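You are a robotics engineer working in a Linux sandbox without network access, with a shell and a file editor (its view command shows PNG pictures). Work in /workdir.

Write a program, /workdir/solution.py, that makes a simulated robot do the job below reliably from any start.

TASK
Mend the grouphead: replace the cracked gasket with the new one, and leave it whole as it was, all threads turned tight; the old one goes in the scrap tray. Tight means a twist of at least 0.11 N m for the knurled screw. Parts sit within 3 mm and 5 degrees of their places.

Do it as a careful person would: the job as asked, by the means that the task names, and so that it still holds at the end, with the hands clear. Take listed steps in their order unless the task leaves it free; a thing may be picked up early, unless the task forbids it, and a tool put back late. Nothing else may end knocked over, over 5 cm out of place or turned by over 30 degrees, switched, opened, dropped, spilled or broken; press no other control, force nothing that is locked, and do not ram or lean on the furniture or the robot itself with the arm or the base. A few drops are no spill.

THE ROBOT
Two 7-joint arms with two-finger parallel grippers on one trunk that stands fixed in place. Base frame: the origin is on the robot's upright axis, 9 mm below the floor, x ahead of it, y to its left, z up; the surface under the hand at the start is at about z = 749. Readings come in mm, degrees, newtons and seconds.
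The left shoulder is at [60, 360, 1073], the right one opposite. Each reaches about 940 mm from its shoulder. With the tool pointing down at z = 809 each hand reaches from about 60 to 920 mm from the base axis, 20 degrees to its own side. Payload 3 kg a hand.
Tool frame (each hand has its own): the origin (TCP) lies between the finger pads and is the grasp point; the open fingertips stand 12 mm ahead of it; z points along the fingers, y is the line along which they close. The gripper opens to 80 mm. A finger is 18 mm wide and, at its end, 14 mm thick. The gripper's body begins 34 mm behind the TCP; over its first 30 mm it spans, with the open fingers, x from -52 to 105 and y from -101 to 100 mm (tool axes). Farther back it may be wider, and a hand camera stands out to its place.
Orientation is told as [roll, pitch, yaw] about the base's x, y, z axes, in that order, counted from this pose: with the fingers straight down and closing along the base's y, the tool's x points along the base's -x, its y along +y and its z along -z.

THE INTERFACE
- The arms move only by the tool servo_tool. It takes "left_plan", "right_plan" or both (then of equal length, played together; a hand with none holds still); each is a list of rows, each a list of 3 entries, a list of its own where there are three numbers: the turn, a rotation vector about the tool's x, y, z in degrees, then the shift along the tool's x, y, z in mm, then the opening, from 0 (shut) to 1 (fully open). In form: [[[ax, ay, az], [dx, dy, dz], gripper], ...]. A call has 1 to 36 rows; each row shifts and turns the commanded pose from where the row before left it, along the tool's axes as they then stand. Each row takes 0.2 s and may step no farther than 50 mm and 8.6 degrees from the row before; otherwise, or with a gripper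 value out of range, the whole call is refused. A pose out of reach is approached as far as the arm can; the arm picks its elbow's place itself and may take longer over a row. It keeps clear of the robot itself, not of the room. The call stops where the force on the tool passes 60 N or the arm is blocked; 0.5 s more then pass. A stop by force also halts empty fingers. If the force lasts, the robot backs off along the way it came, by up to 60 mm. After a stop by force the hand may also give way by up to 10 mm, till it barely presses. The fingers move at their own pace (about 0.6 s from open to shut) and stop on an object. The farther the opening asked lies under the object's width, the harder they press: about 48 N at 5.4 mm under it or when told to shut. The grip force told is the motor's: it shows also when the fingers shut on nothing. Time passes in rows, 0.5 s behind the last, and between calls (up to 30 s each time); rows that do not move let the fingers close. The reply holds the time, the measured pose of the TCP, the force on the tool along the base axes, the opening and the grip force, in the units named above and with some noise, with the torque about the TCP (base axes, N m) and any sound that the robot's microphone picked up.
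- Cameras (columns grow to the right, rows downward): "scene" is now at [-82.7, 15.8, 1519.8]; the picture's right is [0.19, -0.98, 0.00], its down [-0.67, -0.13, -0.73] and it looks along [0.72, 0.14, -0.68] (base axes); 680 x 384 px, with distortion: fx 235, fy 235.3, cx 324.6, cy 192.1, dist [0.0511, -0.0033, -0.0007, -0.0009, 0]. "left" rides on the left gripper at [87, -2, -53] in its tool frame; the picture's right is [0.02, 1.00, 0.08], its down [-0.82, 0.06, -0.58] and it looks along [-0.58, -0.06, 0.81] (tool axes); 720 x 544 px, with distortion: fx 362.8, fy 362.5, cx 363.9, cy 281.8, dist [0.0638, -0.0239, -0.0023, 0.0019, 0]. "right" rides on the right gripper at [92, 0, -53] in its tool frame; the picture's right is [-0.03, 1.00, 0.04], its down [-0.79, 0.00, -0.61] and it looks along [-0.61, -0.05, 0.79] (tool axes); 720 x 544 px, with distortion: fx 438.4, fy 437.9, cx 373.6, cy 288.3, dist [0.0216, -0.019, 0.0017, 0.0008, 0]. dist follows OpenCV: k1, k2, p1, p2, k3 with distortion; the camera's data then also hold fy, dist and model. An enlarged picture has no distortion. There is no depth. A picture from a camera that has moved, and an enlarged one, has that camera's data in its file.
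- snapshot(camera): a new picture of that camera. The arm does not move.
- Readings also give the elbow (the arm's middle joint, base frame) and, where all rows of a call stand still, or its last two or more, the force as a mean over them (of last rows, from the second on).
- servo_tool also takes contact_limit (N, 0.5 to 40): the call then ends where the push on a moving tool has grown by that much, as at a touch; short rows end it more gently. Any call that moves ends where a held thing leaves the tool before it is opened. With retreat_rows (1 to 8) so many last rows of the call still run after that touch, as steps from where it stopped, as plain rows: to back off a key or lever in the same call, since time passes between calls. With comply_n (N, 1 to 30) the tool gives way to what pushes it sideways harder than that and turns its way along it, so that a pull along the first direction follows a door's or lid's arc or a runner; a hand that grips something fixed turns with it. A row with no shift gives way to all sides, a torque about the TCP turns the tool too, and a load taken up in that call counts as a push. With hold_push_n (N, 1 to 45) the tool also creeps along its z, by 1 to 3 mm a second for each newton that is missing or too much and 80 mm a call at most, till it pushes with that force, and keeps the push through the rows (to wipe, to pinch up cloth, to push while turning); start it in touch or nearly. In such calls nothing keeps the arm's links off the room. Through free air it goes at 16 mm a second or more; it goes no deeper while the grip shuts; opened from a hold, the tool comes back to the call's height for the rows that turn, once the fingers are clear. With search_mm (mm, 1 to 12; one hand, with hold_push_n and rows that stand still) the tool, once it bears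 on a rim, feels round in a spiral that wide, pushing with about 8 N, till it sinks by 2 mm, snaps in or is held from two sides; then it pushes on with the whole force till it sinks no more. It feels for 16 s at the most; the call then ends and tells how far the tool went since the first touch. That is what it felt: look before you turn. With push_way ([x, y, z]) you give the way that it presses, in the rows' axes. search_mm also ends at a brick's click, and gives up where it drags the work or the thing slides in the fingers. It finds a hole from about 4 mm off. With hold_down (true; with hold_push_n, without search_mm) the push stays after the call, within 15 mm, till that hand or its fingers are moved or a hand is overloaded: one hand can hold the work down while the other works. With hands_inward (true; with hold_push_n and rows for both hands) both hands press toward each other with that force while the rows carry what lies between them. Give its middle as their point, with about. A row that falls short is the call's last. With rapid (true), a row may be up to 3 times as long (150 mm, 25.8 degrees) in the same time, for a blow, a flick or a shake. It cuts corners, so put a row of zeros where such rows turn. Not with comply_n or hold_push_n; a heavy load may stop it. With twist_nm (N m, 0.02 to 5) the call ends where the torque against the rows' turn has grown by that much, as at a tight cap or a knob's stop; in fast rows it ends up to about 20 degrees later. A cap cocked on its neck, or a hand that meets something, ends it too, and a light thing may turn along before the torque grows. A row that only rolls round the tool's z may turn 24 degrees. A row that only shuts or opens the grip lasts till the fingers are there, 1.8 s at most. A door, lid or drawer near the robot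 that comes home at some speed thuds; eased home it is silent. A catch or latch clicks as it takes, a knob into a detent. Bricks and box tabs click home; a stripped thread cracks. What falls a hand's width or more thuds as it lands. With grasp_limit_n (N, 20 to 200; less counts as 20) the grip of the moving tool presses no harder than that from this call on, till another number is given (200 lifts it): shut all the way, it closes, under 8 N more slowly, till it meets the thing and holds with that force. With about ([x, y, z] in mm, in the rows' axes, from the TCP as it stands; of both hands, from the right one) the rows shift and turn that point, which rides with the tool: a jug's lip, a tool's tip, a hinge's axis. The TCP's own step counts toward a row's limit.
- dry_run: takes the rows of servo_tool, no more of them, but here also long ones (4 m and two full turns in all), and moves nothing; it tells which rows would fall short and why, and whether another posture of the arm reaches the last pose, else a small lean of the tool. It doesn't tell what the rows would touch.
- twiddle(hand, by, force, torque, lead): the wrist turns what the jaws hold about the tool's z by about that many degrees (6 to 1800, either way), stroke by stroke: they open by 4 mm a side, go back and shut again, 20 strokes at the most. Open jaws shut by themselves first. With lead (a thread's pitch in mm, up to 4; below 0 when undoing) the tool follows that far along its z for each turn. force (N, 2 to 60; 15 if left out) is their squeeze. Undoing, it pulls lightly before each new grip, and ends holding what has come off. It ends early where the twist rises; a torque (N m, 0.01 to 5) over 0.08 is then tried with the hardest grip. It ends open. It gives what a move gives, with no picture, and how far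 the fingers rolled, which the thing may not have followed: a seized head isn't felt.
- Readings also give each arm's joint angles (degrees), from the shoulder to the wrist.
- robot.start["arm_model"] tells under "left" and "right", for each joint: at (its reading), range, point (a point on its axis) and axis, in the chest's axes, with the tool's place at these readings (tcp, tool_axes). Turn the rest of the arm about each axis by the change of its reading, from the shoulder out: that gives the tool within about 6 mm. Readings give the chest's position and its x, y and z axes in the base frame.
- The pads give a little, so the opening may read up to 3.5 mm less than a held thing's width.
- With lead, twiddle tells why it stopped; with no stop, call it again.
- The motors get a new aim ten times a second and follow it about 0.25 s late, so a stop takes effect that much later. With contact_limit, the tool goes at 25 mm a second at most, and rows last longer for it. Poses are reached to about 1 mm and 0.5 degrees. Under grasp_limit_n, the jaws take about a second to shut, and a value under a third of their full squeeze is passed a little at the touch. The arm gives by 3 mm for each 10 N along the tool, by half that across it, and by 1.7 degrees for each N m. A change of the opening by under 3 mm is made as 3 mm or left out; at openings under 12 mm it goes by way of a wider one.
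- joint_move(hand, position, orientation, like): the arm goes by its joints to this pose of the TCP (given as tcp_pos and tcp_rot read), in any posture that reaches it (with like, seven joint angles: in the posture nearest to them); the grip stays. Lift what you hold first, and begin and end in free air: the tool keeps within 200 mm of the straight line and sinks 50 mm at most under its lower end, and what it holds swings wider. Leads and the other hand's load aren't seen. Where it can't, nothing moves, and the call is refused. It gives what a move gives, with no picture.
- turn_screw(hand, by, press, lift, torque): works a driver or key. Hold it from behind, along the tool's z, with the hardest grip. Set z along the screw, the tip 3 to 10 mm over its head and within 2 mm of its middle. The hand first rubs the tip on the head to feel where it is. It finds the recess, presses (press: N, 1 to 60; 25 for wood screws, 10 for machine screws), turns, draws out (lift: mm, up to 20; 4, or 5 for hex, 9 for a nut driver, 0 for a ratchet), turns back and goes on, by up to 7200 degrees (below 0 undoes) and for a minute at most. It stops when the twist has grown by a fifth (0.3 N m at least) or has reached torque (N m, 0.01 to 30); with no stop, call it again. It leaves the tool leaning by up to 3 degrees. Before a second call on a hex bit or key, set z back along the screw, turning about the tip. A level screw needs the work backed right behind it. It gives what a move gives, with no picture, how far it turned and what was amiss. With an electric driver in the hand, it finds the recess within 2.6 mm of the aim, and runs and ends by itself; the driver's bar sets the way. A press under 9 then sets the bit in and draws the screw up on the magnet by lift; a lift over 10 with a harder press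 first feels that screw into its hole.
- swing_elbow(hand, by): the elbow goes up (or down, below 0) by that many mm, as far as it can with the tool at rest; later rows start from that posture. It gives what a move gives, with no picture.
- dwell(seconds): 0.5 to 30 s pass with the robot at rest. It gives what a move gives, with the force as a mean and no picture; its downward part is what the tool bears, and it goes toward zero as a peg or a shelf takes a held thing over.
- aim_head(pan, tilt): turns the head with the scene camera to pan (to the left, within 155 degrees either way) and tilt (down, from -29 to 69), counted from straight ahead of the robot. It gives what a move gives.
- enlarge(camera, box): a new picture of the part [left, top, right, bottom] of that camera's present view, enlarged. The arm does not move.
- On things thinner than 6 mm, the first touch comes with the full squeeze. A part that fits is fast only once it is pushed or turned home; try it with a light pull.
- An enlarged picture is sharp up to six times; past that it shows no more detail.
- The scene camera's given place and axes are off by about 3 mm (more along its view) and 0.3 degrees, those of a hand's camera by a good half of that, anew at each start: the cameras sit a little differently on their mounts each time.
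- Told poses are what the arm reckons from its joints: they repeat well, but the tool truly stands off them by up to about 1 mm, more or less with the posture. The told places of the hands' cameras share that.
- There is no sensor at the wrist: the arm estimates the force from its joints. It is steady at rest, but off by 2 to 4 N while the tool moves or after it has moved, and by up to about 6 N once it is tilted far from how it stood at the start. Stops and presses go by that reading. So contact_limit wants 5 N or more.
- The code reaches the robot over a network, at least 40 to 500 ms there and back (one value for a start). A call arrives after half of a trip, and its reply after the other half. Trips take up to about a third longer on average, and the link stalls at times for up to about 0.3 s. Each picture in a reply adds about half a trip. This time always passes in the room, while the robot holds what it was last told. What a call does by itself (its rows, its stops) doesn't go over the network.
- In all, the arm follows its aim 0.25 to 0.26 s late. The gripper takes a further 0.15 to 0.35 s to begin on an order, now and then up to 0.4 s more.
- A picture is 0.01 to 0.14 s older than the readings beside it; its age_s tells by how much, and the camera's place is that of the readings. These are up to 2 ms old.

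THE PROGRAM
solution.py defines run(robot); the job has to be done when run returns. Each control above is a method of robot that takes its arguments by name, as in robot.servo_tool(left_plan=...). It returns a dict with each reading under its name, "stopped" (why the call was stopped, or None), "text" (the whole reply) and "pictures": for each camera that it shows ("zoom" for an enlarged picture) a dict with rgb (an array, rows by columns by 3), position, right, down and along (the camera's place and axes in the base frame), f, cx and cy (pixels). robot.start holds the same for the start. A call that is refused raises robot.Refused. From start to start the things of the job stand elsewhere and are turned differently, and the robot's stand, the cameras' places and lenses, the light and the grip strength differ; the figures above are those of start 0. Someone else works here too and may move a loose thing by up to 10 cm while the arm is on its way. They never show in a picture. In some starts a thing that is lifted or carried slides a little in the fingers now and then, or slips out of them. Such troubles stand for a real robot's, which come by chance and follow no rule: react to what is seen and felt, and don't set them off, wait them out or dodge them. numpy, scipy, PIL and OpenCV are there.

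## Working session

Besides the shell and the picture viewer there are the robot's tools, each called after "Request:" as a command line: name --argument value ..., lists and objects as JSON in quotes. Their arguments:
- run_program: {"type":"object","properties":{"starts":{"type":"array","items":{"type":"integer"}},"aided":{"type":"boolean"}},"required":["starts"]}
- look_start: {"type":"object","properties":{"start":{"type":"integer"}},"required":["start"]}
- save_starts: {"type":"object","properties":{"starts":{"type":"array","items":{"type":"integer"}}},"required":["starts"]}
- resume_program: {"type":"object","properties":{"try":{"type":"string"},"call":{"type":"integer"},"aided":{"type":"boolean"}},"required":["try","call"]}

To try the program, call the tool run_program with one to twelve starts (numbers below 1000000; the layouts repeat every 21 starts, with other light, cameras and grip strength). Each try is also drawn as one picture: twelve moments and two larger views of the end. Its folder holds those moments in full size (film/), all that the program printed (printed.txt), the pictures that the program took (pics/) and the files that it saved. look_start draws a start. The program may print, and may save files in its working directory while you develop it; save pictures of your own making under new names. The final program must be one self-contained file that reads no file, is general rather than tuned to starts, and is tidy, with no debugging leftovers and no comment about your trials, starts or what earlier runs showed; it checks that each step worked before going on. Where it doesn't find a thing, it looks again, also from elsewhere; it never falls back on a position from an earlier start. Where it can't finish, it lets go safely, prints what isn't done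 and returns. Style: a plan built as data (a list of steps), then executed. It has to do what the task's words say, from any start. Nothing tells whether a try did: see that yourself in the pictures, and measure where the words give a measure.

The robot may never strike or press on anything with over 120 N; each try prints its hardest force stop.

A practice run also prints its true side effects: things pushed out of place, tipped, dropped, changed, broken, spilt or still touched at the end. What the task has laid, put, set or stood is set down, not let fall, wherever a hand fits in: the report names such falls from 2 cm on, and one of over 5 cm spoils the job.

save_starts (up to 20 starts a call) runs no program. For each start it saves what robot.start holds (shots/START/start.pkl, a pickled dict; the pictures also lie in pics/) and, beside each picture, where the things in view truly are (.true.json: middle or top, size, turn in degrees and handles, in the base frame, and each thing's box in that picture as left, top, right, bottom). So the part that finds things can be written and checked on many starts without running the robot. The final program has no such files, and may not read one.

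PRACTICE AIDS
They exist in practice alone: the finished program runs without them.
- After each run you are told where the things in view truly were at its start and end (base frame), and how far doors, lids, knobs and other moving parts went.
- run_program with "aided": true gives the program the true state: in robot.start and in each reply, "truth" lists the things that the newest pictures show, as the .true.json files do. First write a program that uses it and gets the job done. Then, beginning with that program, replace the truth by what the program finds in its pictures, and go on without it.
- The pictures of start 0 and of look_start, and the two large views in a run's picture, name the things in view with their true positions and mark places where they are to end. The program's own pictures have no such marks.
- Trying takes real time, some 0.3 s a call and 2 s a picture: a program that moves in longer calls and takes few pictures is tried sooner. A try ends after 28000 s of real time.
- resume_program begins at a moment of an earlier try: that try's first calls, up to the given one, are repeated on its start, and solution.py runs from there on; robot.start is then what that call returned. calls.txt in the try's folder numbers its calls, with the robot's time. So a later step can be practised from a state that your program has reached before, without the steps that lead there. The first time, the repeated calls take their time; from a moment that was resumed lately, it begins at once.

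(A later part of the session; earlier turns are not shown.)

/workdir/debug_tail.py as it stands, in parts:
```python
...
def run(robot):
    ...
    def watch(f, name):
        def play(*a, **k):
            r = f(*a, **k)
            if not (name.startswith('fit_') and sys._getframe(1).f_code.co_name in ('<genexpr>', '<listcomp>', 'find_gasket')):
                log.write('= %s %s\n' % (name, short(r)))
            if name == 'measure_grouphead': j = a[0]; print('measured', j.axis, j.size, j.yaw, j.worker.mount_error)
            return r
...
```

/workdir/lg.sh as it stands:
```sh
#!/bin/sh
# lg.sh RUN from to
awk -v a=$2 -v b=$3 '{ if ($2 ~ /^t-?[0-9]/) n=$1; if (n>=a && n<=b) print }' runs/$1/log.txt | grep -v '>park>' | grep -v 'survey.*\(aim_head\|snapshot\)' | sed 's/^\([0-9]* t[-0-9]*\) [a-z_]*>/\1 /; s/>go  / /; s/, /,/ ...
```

```bash
cd /workdir && sed -i "s/'<listcomp>', 'find_gasket'/'<listcomp>', 'best_walls'/" debug_tail.py; ./lg.sh 046_start131 45 85 135 | grep -v 'fit_walls\|travel\|look' | sed 's/lay_screen_aside>//; s/turn_screen_over>//'; ls runs/046_start131/film
```

```text
45 t689 deliver l [636.1,224.5,769.3] [0.1,-0.1,-58.4] w58.0 F[-0.5,-1.3,1.4] M0.15 e1278  
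46 t691 deliver>feel l [636.8,224.2,764.2] [0.0,0.0,-58.3] w58.0 F[1.2,-0.5,0.8] M0.12 e1275 row 7: T
47 t693 deliver>let_go>grip  l [635.9,224.2,764.0] [0.0,0.0,-58.3] w67.0 F[0.5,-0.1,-0.9] M0.17 e1275
48 t694 deliver>let_go l [636.0,224.7,789.0] [0.0,-0.1,-58.2] w67.0 F[0.4,0.4,0.8] M-0.05 e1290  
= deliver True
53 t706 grip_across l [634.9,226.5,762.6] [-0.1,-29.0,-58.3] w74.0 F[-2.4,1.7,2.2] M0.15 e1256  
54 t708 grip_across>grip  l [635.0,226.3,762.3] [-0.2,-29.0,-58.3] w58.5 F[-2.6,1.3,2.5] M0.18 e1256 
55 t709 deliver>carry l [634.8,226.7,800.2] [-0.1,-29.0,-58.3] w58.5 F[-0.1,0.7,0.1] M-0.02 e1284  
56 t712 deliver>carry  l [638.4,220.5,803.3] [0.5,50.0,-57.8] w58.5 F[-0.2,-0.9,-1.6] M0.15 e1180  
= carry True
57 t714 deliver l [638.2,221.2,781.7] [0.4,49.9,-57.9] w58.5 F[-0.2,0.7,2.2] M0.14 e1167  
58 t716 deliver>feel l [638.2,220.9,775.1] [0.4,49.9,-57.9] w58.5 F[-0.8,0.2,1.5] M-0.08 e1163 row 9:
59 t718 deliver>let_go>grip  l [638.0,221.3,775.1] [-0.1,50.1,-58.3] w67.5 F[3.3,0.3,0.6] M0.22 e1162
60 t719 deliver>let_go l [647.7,205.5,791.1] [-0.1,50.1,-58.3] w67.5 F[-0.4,-0.2,0.0] M0.12 e1154  
= deliver True
65 t731 grip_across l [634.1,227.3,777.0] [-0.1,-42.2,-58.2] w74.5 F[0.4,1.7,2.6] M0.27 e1277  
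66 t736 grip_across>grip  l [634.1,227.3,777.1] [-0.3,-41.6,-58.5] w0.0 F[-1.6,-0.2,1.8] M0.27 e1277 
67 t738 grip_across>grip  l [634.1,227.3,777.1] [-0.3,-41.6,-58.5] w74.3 F[-1.7,-0.2,1.9] M0.27 e1277
= find_screen None
= find_screen None
= find_upturned_screen None
= find_screen None
= find_screen None
= find_upturned_screen R([599.98 250.25 743.62] t178.7 b100)
= find_screen None
= find_screen None
= find_upturned_screen R([600.47 247.48 740.4 ] t174.4 b99)
= see_screen R([600.47 247.48 740.4 ] t174.4 b99)
= find_post [791.9   77.17 813.68]
= find_post [792.    78.17 813.68]
00_0s.png
01_27s.png
02_48s.png
03_135s.png
04_287s.png
05_359s.png
06_422s.png
07_527s.png
08_620s.png
09_736s.png
10_866s.png
11_1008s.png
```

View /workdir/runs/046_start131/film.png

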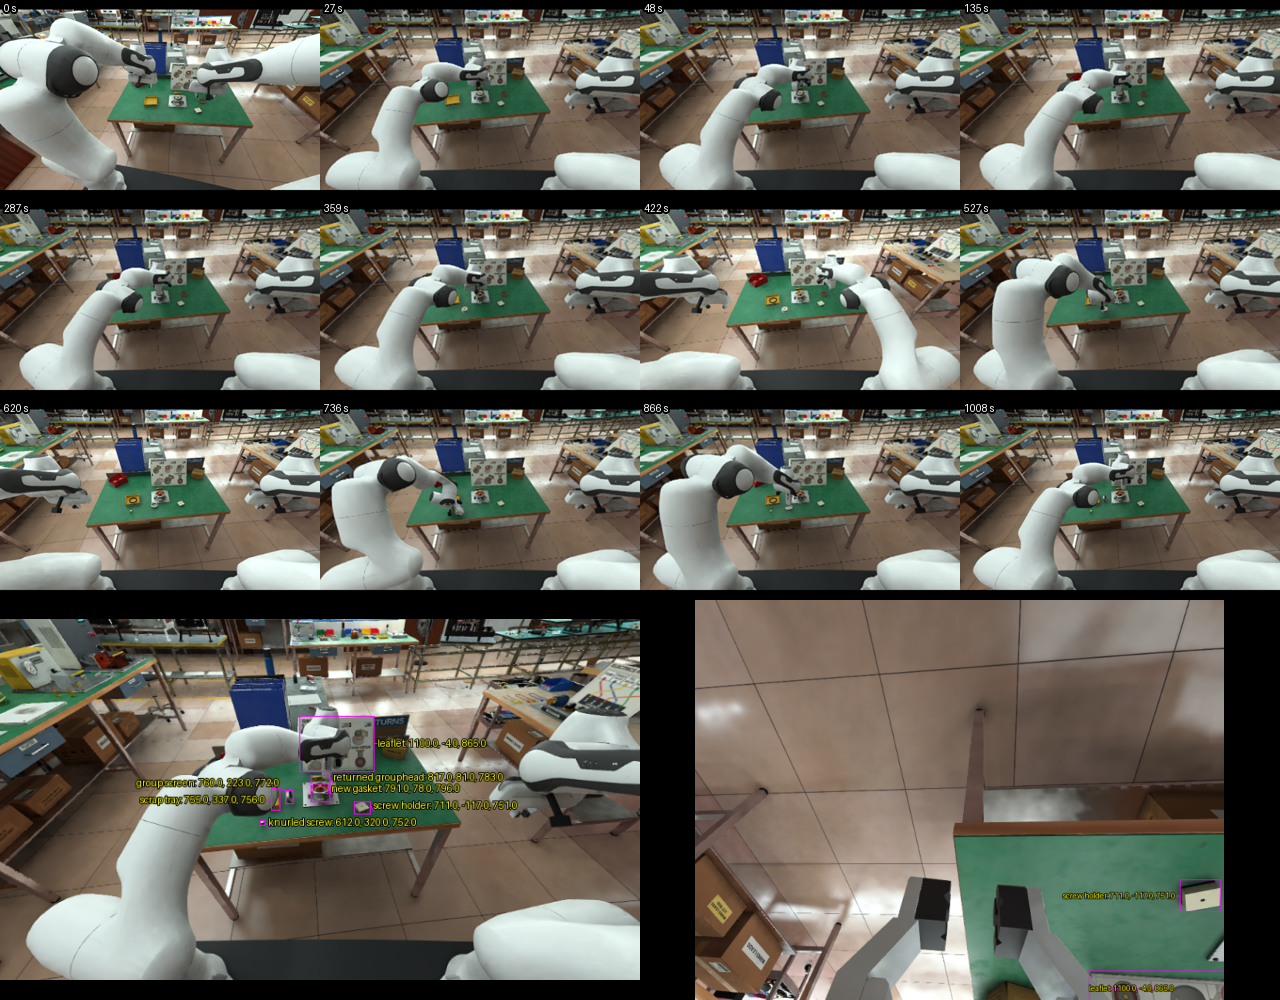

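```bash
cd /workdir && ls && cat build.sh && wc -l src/*.py
```

```text
build.sh
debug_tail.py
dev.py
exp.sh
exp_lib.py
lg.sh
lib0.py
m.png
mont.py
old
pics
runs
shots
sm.py
solution.py
src
start0
sub.py
t_flip.py
t_head.py
t_head2.py
t_screw.py
t_screw2.py
t_screw3.py
t_seat.py
tab.py
tab2.py
vt.py
#!/bin/sh
cd /workdir; cat src/*.py > solution.py; [ "$1" = final ] || cat debug_tail.py >> solution.py; python3 -c "import ast;ast.parse(open('solution.py').read())"; python3 -m pyflakes solution.py 2>/dev/null; wc -l solution.py
  216 src/10_base.py
  387 src/20_vision.py
  148 src/30_arm.py
  688 src/40_job.py
 1439 total
```

```bash
cd /workdir && cat src/10_base.py src/30_arm.py
```

```text
"""Replace the cracked gasket of an espresso grouphead.

The knurled screw and the group screen wait on the bench while the gaskets are changed. The gaskets are taken by their
wall, at one of the two notches in the grouphead's rim. Where one hand cannot reach both ends of a way, the gasket is
laid on the bench between the hands. Lengths are in mm, angles in degrees, forces in N and twists in N m.
"""
from contextlib import suppress
from dataclasses import dataclass

import cv2
import numpy as np
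from scipy import ndimage, optimize, sparse, spatial
from scipy.spatial.transform import Rotation

# The robot.
SIDE = {"left": 1, "right": -1}
SHOULDER = np.array([60.0, 360.0, 1073.0])
ARM_SPAN, WRIST_BEHIND, WRIST_ASIDE = 718.0, 207.0, 88.0
WRIST_RANGE = (-195.0, 105.0)
PARK = np.array([400.0, 520.0, 1030.0])
FINGERS_DOWN = np.diag([-1.0, 1.0, -1.0])
TIP, FINGER_THICK, FULL_OPEN = 12.4, 14.2, 80.0
UP = np.array([0.0, 0.0, 1.0])
HAND_BODY = np.array([[x, y, -31.0] for x in np.linspace(-52, 105, 10) for y in np.linspace(-101, 101, 13)
                      if x < 55 or abs(y) < 70] + [[-55, y, z] for y in (-60, 0, 60) for z in range(-190, -50, 20)])
LOAD = np.array([[x, y, TIP + 4] for x in range(-39, 40, 13) for y in range(-39, 40, 13) if np.hypot(x, y) < 42])
FINGERS = LOAD * [0.5, 0.6, 1.0]
SCREW_LOAD, TURNING_LOAD = FINGERS + 16 * UP, LOAD + 24 * UP

# The bench: the part of it that is searched, and the scrap tray.
WORK_MIDDLE, WORK_HALF, BENCH_GUESS = np.array([740.0, 0.0]), np.array([250.0, 580.0]), 745.0
TRAY_HEIGHT, TRAY_WALL, TRAY_FLOOR = 27.0, 4.0, 4.0

# The grouphead's proportions. Its actual size is measured as a factor on them; heights count from the bench.
PERFORATION_RADII = 11.5 + 2.6 * np.arange(6)
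SCREEN_TOP, SCREEN_HEIGHT, SCREEN_RADIUS, FLANGE_RADIUS = 72.0, 15.2, 27.8, 30.3
SCREEN_PROFILE = np.array([[SCREEN_RADIUS, 0.0], [FLANGE_RADIUS, -SCREEN_HEIGHT]])
HEAD_RADIUS, HEAD_HEIGHT, SCREW_TIP, THREAD_LENGTH, THREAD_PITCH = 9.0, 10.0, 14.0, 7.3, 1.0
HEAD_FACE = 8.1
HEAD_PROFILE = np.array([[HEAD_FACE, 5.0], [8.9, 4.2], [8.9, -4.2], [HEAD_FACE, -5.0]])
SHANK_PROFILE = np.array([[2.6, 0.0], [2.6, -13.0], [1.9, -SCREW_TIP]])
SCREW_PROFILE, SCREW_PROPPED = np.vstack([HEAD_PROFILE, SHANK_PROFILE]), 53.0
POST_TOP, POST_RADIUS, POST_FACE, BORE_RADIUS = 70.0, 11.0, 9.0, 2.7
SEAT, BODY_RADIUS, NECK_LENGTH = 48.2, 46.0, 70.0
PLATE_TOP, PLATE_HALF, CLAMP_TOP, CLAMP_RADIUS = 8.0, 87.0, 36.0, 66.0
GASKET_OUTER, GASKET_INNER, GASKET_HEIGHT = 36.3, 28.6, 8.6
GASKET_MIDDLE = (GASKET_OUTER + GASKET_INNER) / 2

# Round walls: whether they face out or in, their lower and upper radius, and half their height.
GASKET_WALLS = np.array([[1, GASKET_OUTER, GASKET_OUTER, 4.0], [-1, GASKET_INNER, GASKET_INNER, 4.0]])
UPTURNED_SCREEN_WALLS = np.array([[1, SCREEN_RADIUS, FLANGE_RADIUS, SCREEN_HEIGHT / 2]])

# The way of working.
TRAVEL, SCREEN_GRIP, FLANGE_GRIP, SCREW_GRIP, TWIST_AIM, TWIST_LEAST = 125.0, 1.5, 5.0, 9.4, 0.23, 0.15
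WALL_OPENING, SEAT_OPENING, WALL_GAP = 24.0, 12.0, 2.3
LEAN_MOST, LEAN_BACK = 50.0, 29.0
LEANS = (0.0, 8.0, 16.0, 24.0, 32.0)
NUDGES = [np.zeros(3)] + [radius * np.array([np.cos(angle), np.sin(angle), 0.0])
                          for radius in (1.3, 2.6) for angle in np.radians([180, 0, 240, 60, 120, 300])]


class Failure(Exception):
    """A step cannot be completed."""


# ---------------------------------------------------------------- geometry

def at(xy, z):
    return np.array([xy[0], xy[1], z], float)


def heading(angle):
    a = np.radians(angle)
    return np.stack([np.cos(a), np.sin(a), np.zeros_like(a)], -1)


def bearing(v):
    return float(np.degrees(np.arctan2(v[1], v[0])))


def wrap(angle, period=360.0):
    return (angle + period / 2) % period - period / 2


def apart(a, b):
    """Distance seen from above."""
    return float(np.hypot(a[0] - b[0], a[1] - b[1]))


def tool_axes(rpy):
    return Rotation.from_euler("xyz", rpy, degrees=True).as_matrix() @ FINGERS_DOWN


def upright(yaw):
    return np.array([0.0, 0.0, yaw])


def facing(normal, yaw):
    """The orientation in which the fingers point against this normal."""
    ahead, aside = heading(yaw + np.array([0.0, 90.0])) @ normal
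    return np.array([-np.degrees(np.arcsin(aside)), np.degrees(np.arctan2(ahead, normal[2])), yaw])


def disc(radius):
    size = 2 * int(round(radius)) + 1
    return cv2.getStructuringElement(cv2.MORPH_ELLIPSE, (size, size))


@dataclass
class Round:
    """Where a round part is: a point on its axis, and the axis."""
    middle: np.ndarray
    normal: np.ndarray

    @property
    def tilt(self):
        return float(np.degrees(np.arccos(np.clip(self.normal[2], -1, 1))))

    def moved(self, axes, shift):
        return Round(axes @ self.middle + shift, axes @ self.normal)

    def spokes(self, angles):
        level = heading(np.asarray(angles, float))
        spokes = level - (level @ self.normal)[..., None] * self.normal
        return spokes / np.linalg.norm(spokes, axis=-1, keepdims=True)

    def circles(self, profile):
        """Points on circles round the axis, each given by its radius and its height over the middle."""
        turn = heading(np.arange(0.0, 360.0, 10.0))[:, :2] @ np.linalg.svd(self.normal[None])[2][1:]
        return np.vstack([self.middle + radius * turn + height * self.normal for radius, height in profile])


@dataclass
class Tray:
    middle: np.ndarray
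    bearing: float
    width: float

    def room_at(self, point):
        """How far inside the nearest wall the point lies."""
        return self.width / 2 - TRAY_WALL - np.abs(heading(self.bearing + np.array([0, 90])) @ (point - self.middle)).max()


class Grid:
    """A level raster: rows run along the base's x, columns along its y."""

    def __init__(self, middle, half, cell):
        self.cell, self.z = cell, middle[2]
        count = np.round(np.broadcast_to(half, 2) / cell).astype(int)
        self.corner = np.asarray(middle[:2], float) - count * cell
        self.shape = tuple(2 * count + 1)

    def point(self, index):
        xy = self.corner + np.asarray(index, float) * self.cell
        return np.concatenate([xy, np.full(xy.shape[:-1] + (1,), self.z)], -1)

    def points(self):
        return self.point(np.moveaxis(np.indices(self.shape), 0, -1))

    def index(self, points):
        ij = np.round((np.asarray(points)[..., :2] - self.corner) / self.cell).astype(int)
        return tuple(np.moveaxis(np.clip(ij, 0, np.array(self.shape) - 1), -1, 0))

    def peaks(self, score, least, spacing, count):
        """The points of the highest scores that lie well apart, the best first."""
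        score, points, found = np.array(score, float), self.points(), []
        while len(found) < count and score.max() > least:
            found.append(points.reshape(-1, 3)[score.argmax()])
            score[np.linalg.norm(points - found[-1], axis=-1) < spacing] = -np.inf
        return found


class View:
    """A picture with its camera; mount_error is a shift and a turn of the camera in its own axes."""

    def __init__(self, picture, mount_error=np.zeros(6)):
        self.picture = picture
        self.rgb = np.asarray(picture["rgb"])
        told = np.array([picture["right"], picture["down"], picture["along"]], float).T
        self.position = np.asarray(picture["position"], float) + told @ mount_error[:3]
        self.axes = told @ Rotation.from_rotvec(mount_error[3:], degrees=True).as_matrix()
        self.focal = np.array([picture["f"], picture.get("fy", picture["f"])], float)
        self.middle = np.array([picture["cx"], picture["cy"]], float)
        self.dist = np.asarray(picture.get("dist", np.zeros(5)), float)

    def distort(self, xy):
        k1, k2, p1, p2, k3 = self.dist
        x, y = xy[..., 0], xy[..., 1]
        r2 = np.minimum(x * x + y * y, 3.0)
        gain = 1 + r2 * (k1 + r2 * (k2 + r2 * k3))
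        return np.stack([x * gain + 2 * p1 * x * y + p2 * (r2 + 2 * x * x),
                         y * gain + 2 * p2 * x * y + p1 * (r2 + 2 * y * y)], -1)

    def project(self, points):
        local = (np.asarray(points) - self.position) @ self.axes
        return self.distort(local[..., :2] / np.maximum(local[..., 2:], 1.0)) * self.focal + self.middle

    def rays(self, pixels):
        seen = (np.asarray(pixels, float) - self.middle) / self.focal
        xy = seen
        for _ in range(5 if self.dist.any() else 0):
            xy = xy + seen - self.distort(xy)
        return np.concatenate([xy, np.ones_like(xy[..., :1])], -1) @ self.axes.T

    def sees(self, points):
        pixels = self.project(points)
        return np.all((pixels >= 1) & (pixels <= np.array(self.rgb.shape[1::-1]) - 2), -1)

    def sample(self, points, image=None):
        """The picture's values (or those of an image made from it) at a two-dimensional array of points."""
        image = self.rgb if image is None else image
        pixels = np.clip(self.project(points), -1e4, 1e4).astype(np.float32)
        return cv2.remap(np.asarray(image, np.float32), pixels[..., 0], pixels[..., 1], cv2.INTER_LINEAR,
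                         borderMode=cv2.BORDER_REPLICATE)


# ---------------------------------------------------------------- the arms

def enlarged(robot, camera, view, points):
    """A new picture of the part of the camera's view that holds these points."""
    size = np.array(view.rgb.shape[1::-1], float)
    pixels = np.clip(view.project(points), 0, size)
    low, high = pixels.min(0), pixels.max(0)
    half = size / 2 * np.clip(((high - low) / size).max(), 1 / 6, 1.0)
    middle = np.clip((low + high) / 2, half, size - half)
    box = [int(v) for v in (*np.ceil(middle - half), *np.floor(middle + half))]
    return robot.enlarge(camera=camera, box=box)["pictures"]["zoom"]


class Arm:
    """One arm, moved by poses in the base frame, with its gripper and its camera."""

    def __init__(self, robot, name):
        self.robot, self.name, self.side = robot, name, SIDE[name]
        self.shoulder = SHOULDER * [1, self.side, 1]
        self.mount_error = np.zeros(6)
        self.take(robot.dwell(seconds=0.5))
        self.opening = min(self.width, FULL_OPEN)
        self.first_picture = robot.snapshot(camera=name)["pictures"][name]
        self.first_pose = self.pos, self.axes

    def take(self, reply, aim=None):
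        """Stores a reply's readings. Rows start from the commanded pose, which is tracked here as the aim."""
        self.stopped = reply["stopped"] or ""
        self.pos = np.array(reply[self.name + "_tcp_pos"], float)
        self.rpy = np.array(reply[self.name + "_tcp_rot"], float)
        self.axes = tool_axes(self.rpy)
        self.width = float(reply[self.name + "_width"])
        self.force = np.array(reply[self.name + "_wrist_force"], float)
        self.twist = float(reply[self.name + "_moment"][2])
        self.wrist = float(reply[self.name + "_joint angles"][6])
        if aim is None or self.stopped or np.linalg.norm(aim[0] - self.pos) > 3.0:
            self.aim_pos, self.aim_axes = self.pos, self.axes
        else:
            lag = Rotation.from_matrix(aim[1].T @ self.axes).as_rotvec()
            share = 1.0 if np.degrees(np.linalg.norm(lag)) > 2.0 else 0.3
            self.aim_pos = aim[0] + share * (self.pos - aim[0])
            self.aim_axes = aim[1] @ Rotation.from_rotvec(share * lag).as_matrix()
        return reply

    @property
    def holding(self):
        return self.opening == 0 and self.width > 2.0

    def spare_reach(self, pos, rpy=(0, 0, 0)):
        along = tool_axes(rpy)[:, 2]
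        offset = np.asarray(pos) - WRIST_BEHIND * along - self.shoulder
        axial = offset @ along
        radial = np.linalg.norm(offset - axial[..., None] * along, axis=-1)
        return ARM_SPAN - np.hypot(axial, radial - WRIST_ASIDE)

    def within_reach(self, pos, rpy=(0, 0, 0), spare=12.0):
        """The point, drawn toward the shoulder as far as needed."""
        pos = np.array(pos, float)
        while self.spare_reach(pos, rpy) < spare:
            pos -= 2.0 * heading(bearing(pos - self.shoulder))
        return pos

    def wrist_for(self, pos, yaw):
        middle = np.mean(WRIST_RANGE)
        return middle + wrap(self.side * (yaw - bearing(pos - self.shoulder)) - middle)

    def can_turn_to(self, pos, yaw):
        return WRIST_RANGE[0] <= self.wrist_for(pos, yaw) <= WRIST_RANGE[1]

    def yaw_for(self, pos, wrist):
        return bearing(pos - self.shoulder) + self.side * wrist

    def play(self, rows, aim=None, **options):
        return self.take(self.robot.servo_tool(**{self.name + "_plan": rows}, **options), aim)

    def way_to(self, pos, rpy, step):
        """Poses along the straight line to this one, turning the way that the wrist allows."""
        start, pos = self.aim_pos, np.asarray(pos, float)
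        first = Rotation.from_matrix(self.aim_axes @ FINGERS_DOWN).as_euler("xyz", degrees=True)
        near = self.yaw_for(start, self.wrist)
        first[2] = near + wrap(first[2] - near)
        last = first if rpy is None else np.array([rpy[0], rpy[1], self.yaw_for(pos, self.wrist_for(pos, rpy[2]))])
        count = int(max(np.linalg.norm(pos - start) / step, np.abs(last - first).sum() / 7.0)) + 1
        way = [(start + t * (pos - start), first + t * (last - first)) for t in np.arange(1, count + 1) / count]
        spare = min(self.spare_reach(start, first), self.spare_reach(pos, last), 10.0) - 1.0
        return [(self.within_reach(*pose, spare), tool_axes(pose[1])) for pose in way]

    def follow(self, way, touch=None):
        """False if the move was stopped or fell short; with touch, that force stops it."""
        for part in (way[i:i + 36] for i in range(0, len(way), 36)):
            rows, (pos, axes) = [], (self.aim_pos, self.aim_axes)
            for next_pos, next_axes in part:
                rows.append([Rotation.from_matrix(axes.T @ next_axes).as_rotvec(degrees=True).tolist(),
                             (axes.T @ (next_pos - pos)).tolist(), self.opening / FULL_OPEN])
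                pos, axes = next_pos, next_axes
            self.play(rows, part[-1], **({"contact_limit": touch} if touch else {}))
            if self.stopped or np.linalg.norm(self.pos - pos) > 6.0:
                return False
        return True

    def go(self, pos, rpy=None, step=40.0, touch=None):
        return self.follow(self.way_to(pos, rpy, step), touch)

    def settle(self, pos, rpy):
        """Goes slowly to a pose near by, and makes up for what the arm misses it by."""
        for _ in range(4):
            if not self.go(pos, rpy, 3.0) or apart(self.pos, pos) < 0.45:
                return

    def feel(self, pos, rpy, force=6.0):
        """Creeps toward the pose. True if something was touched on the way."""
        return not self.go(pos, rpy, 1.5, force)

    def grip(self, opening, force=200):
        self.opening = min(opening, FULL_OPEN)
        rows = [[[0, 0, 0], [0, 0, 0], self.opening / FULL_OPEN]] * 2
        self.play(rows, (self.aim_pos, self.aim_axes), grasp_limit_n=force)
        return self.width

    def rise(self, z):
        if self.pos[2] < z - 2:
            self.go(self.within_reach(at(self.aim_pos, z), self.rpy, 0.0), step=25.0)

    def park(self):
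        if np.linalg.norm(self.pos - PARK * [1, self.side, 1]) > 10:
            self.rise(PARK[2] - 100)
            self.go(PARK * [1, self.side, 1], upright(0.0))

    def unfold(self, toward):
        """Takes a folded arm out by its joints, so that it works with the elbow up and no joint near its end."""
        if apart(self.pos, self.shoulder) < 420:
            angle = bearing(toward - self.shoulder)
            pos = at(self.shoulder + 560 * heading(angle), PARK[2] - 60)
            with suppress(self.robot.Refused):
                self.take(self.robot.joint_move(hand=self.name, position=pos.tolist(), orientation=[0.0, 0.0, angle],
                                                like=[-self.side * angle, 15, 0, 120, 0, 45, 0]))

    def look(self, middle=None, radius=50.0):
        """A picture from the hand, enlarged to a level disc if one is given."""
        if middle is None:
            return View(self.robot.snapshot(camera=self.name)["pictures"][self.name], self.mount_error)
        now = View(self.first_picture, self.mount_error)
        turned = self.axes @ self.first_pose[1].T
        now.position, now.axes = self.pos + turned @ (now.position - self.first_pose[0]), turned @ now.axes
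        rim = middle + radius * heading(np.arange(0.0, 360.0, 30.0))
        return View(enlarged(self.robot, self.name, now, rim), self.mount_error)
```

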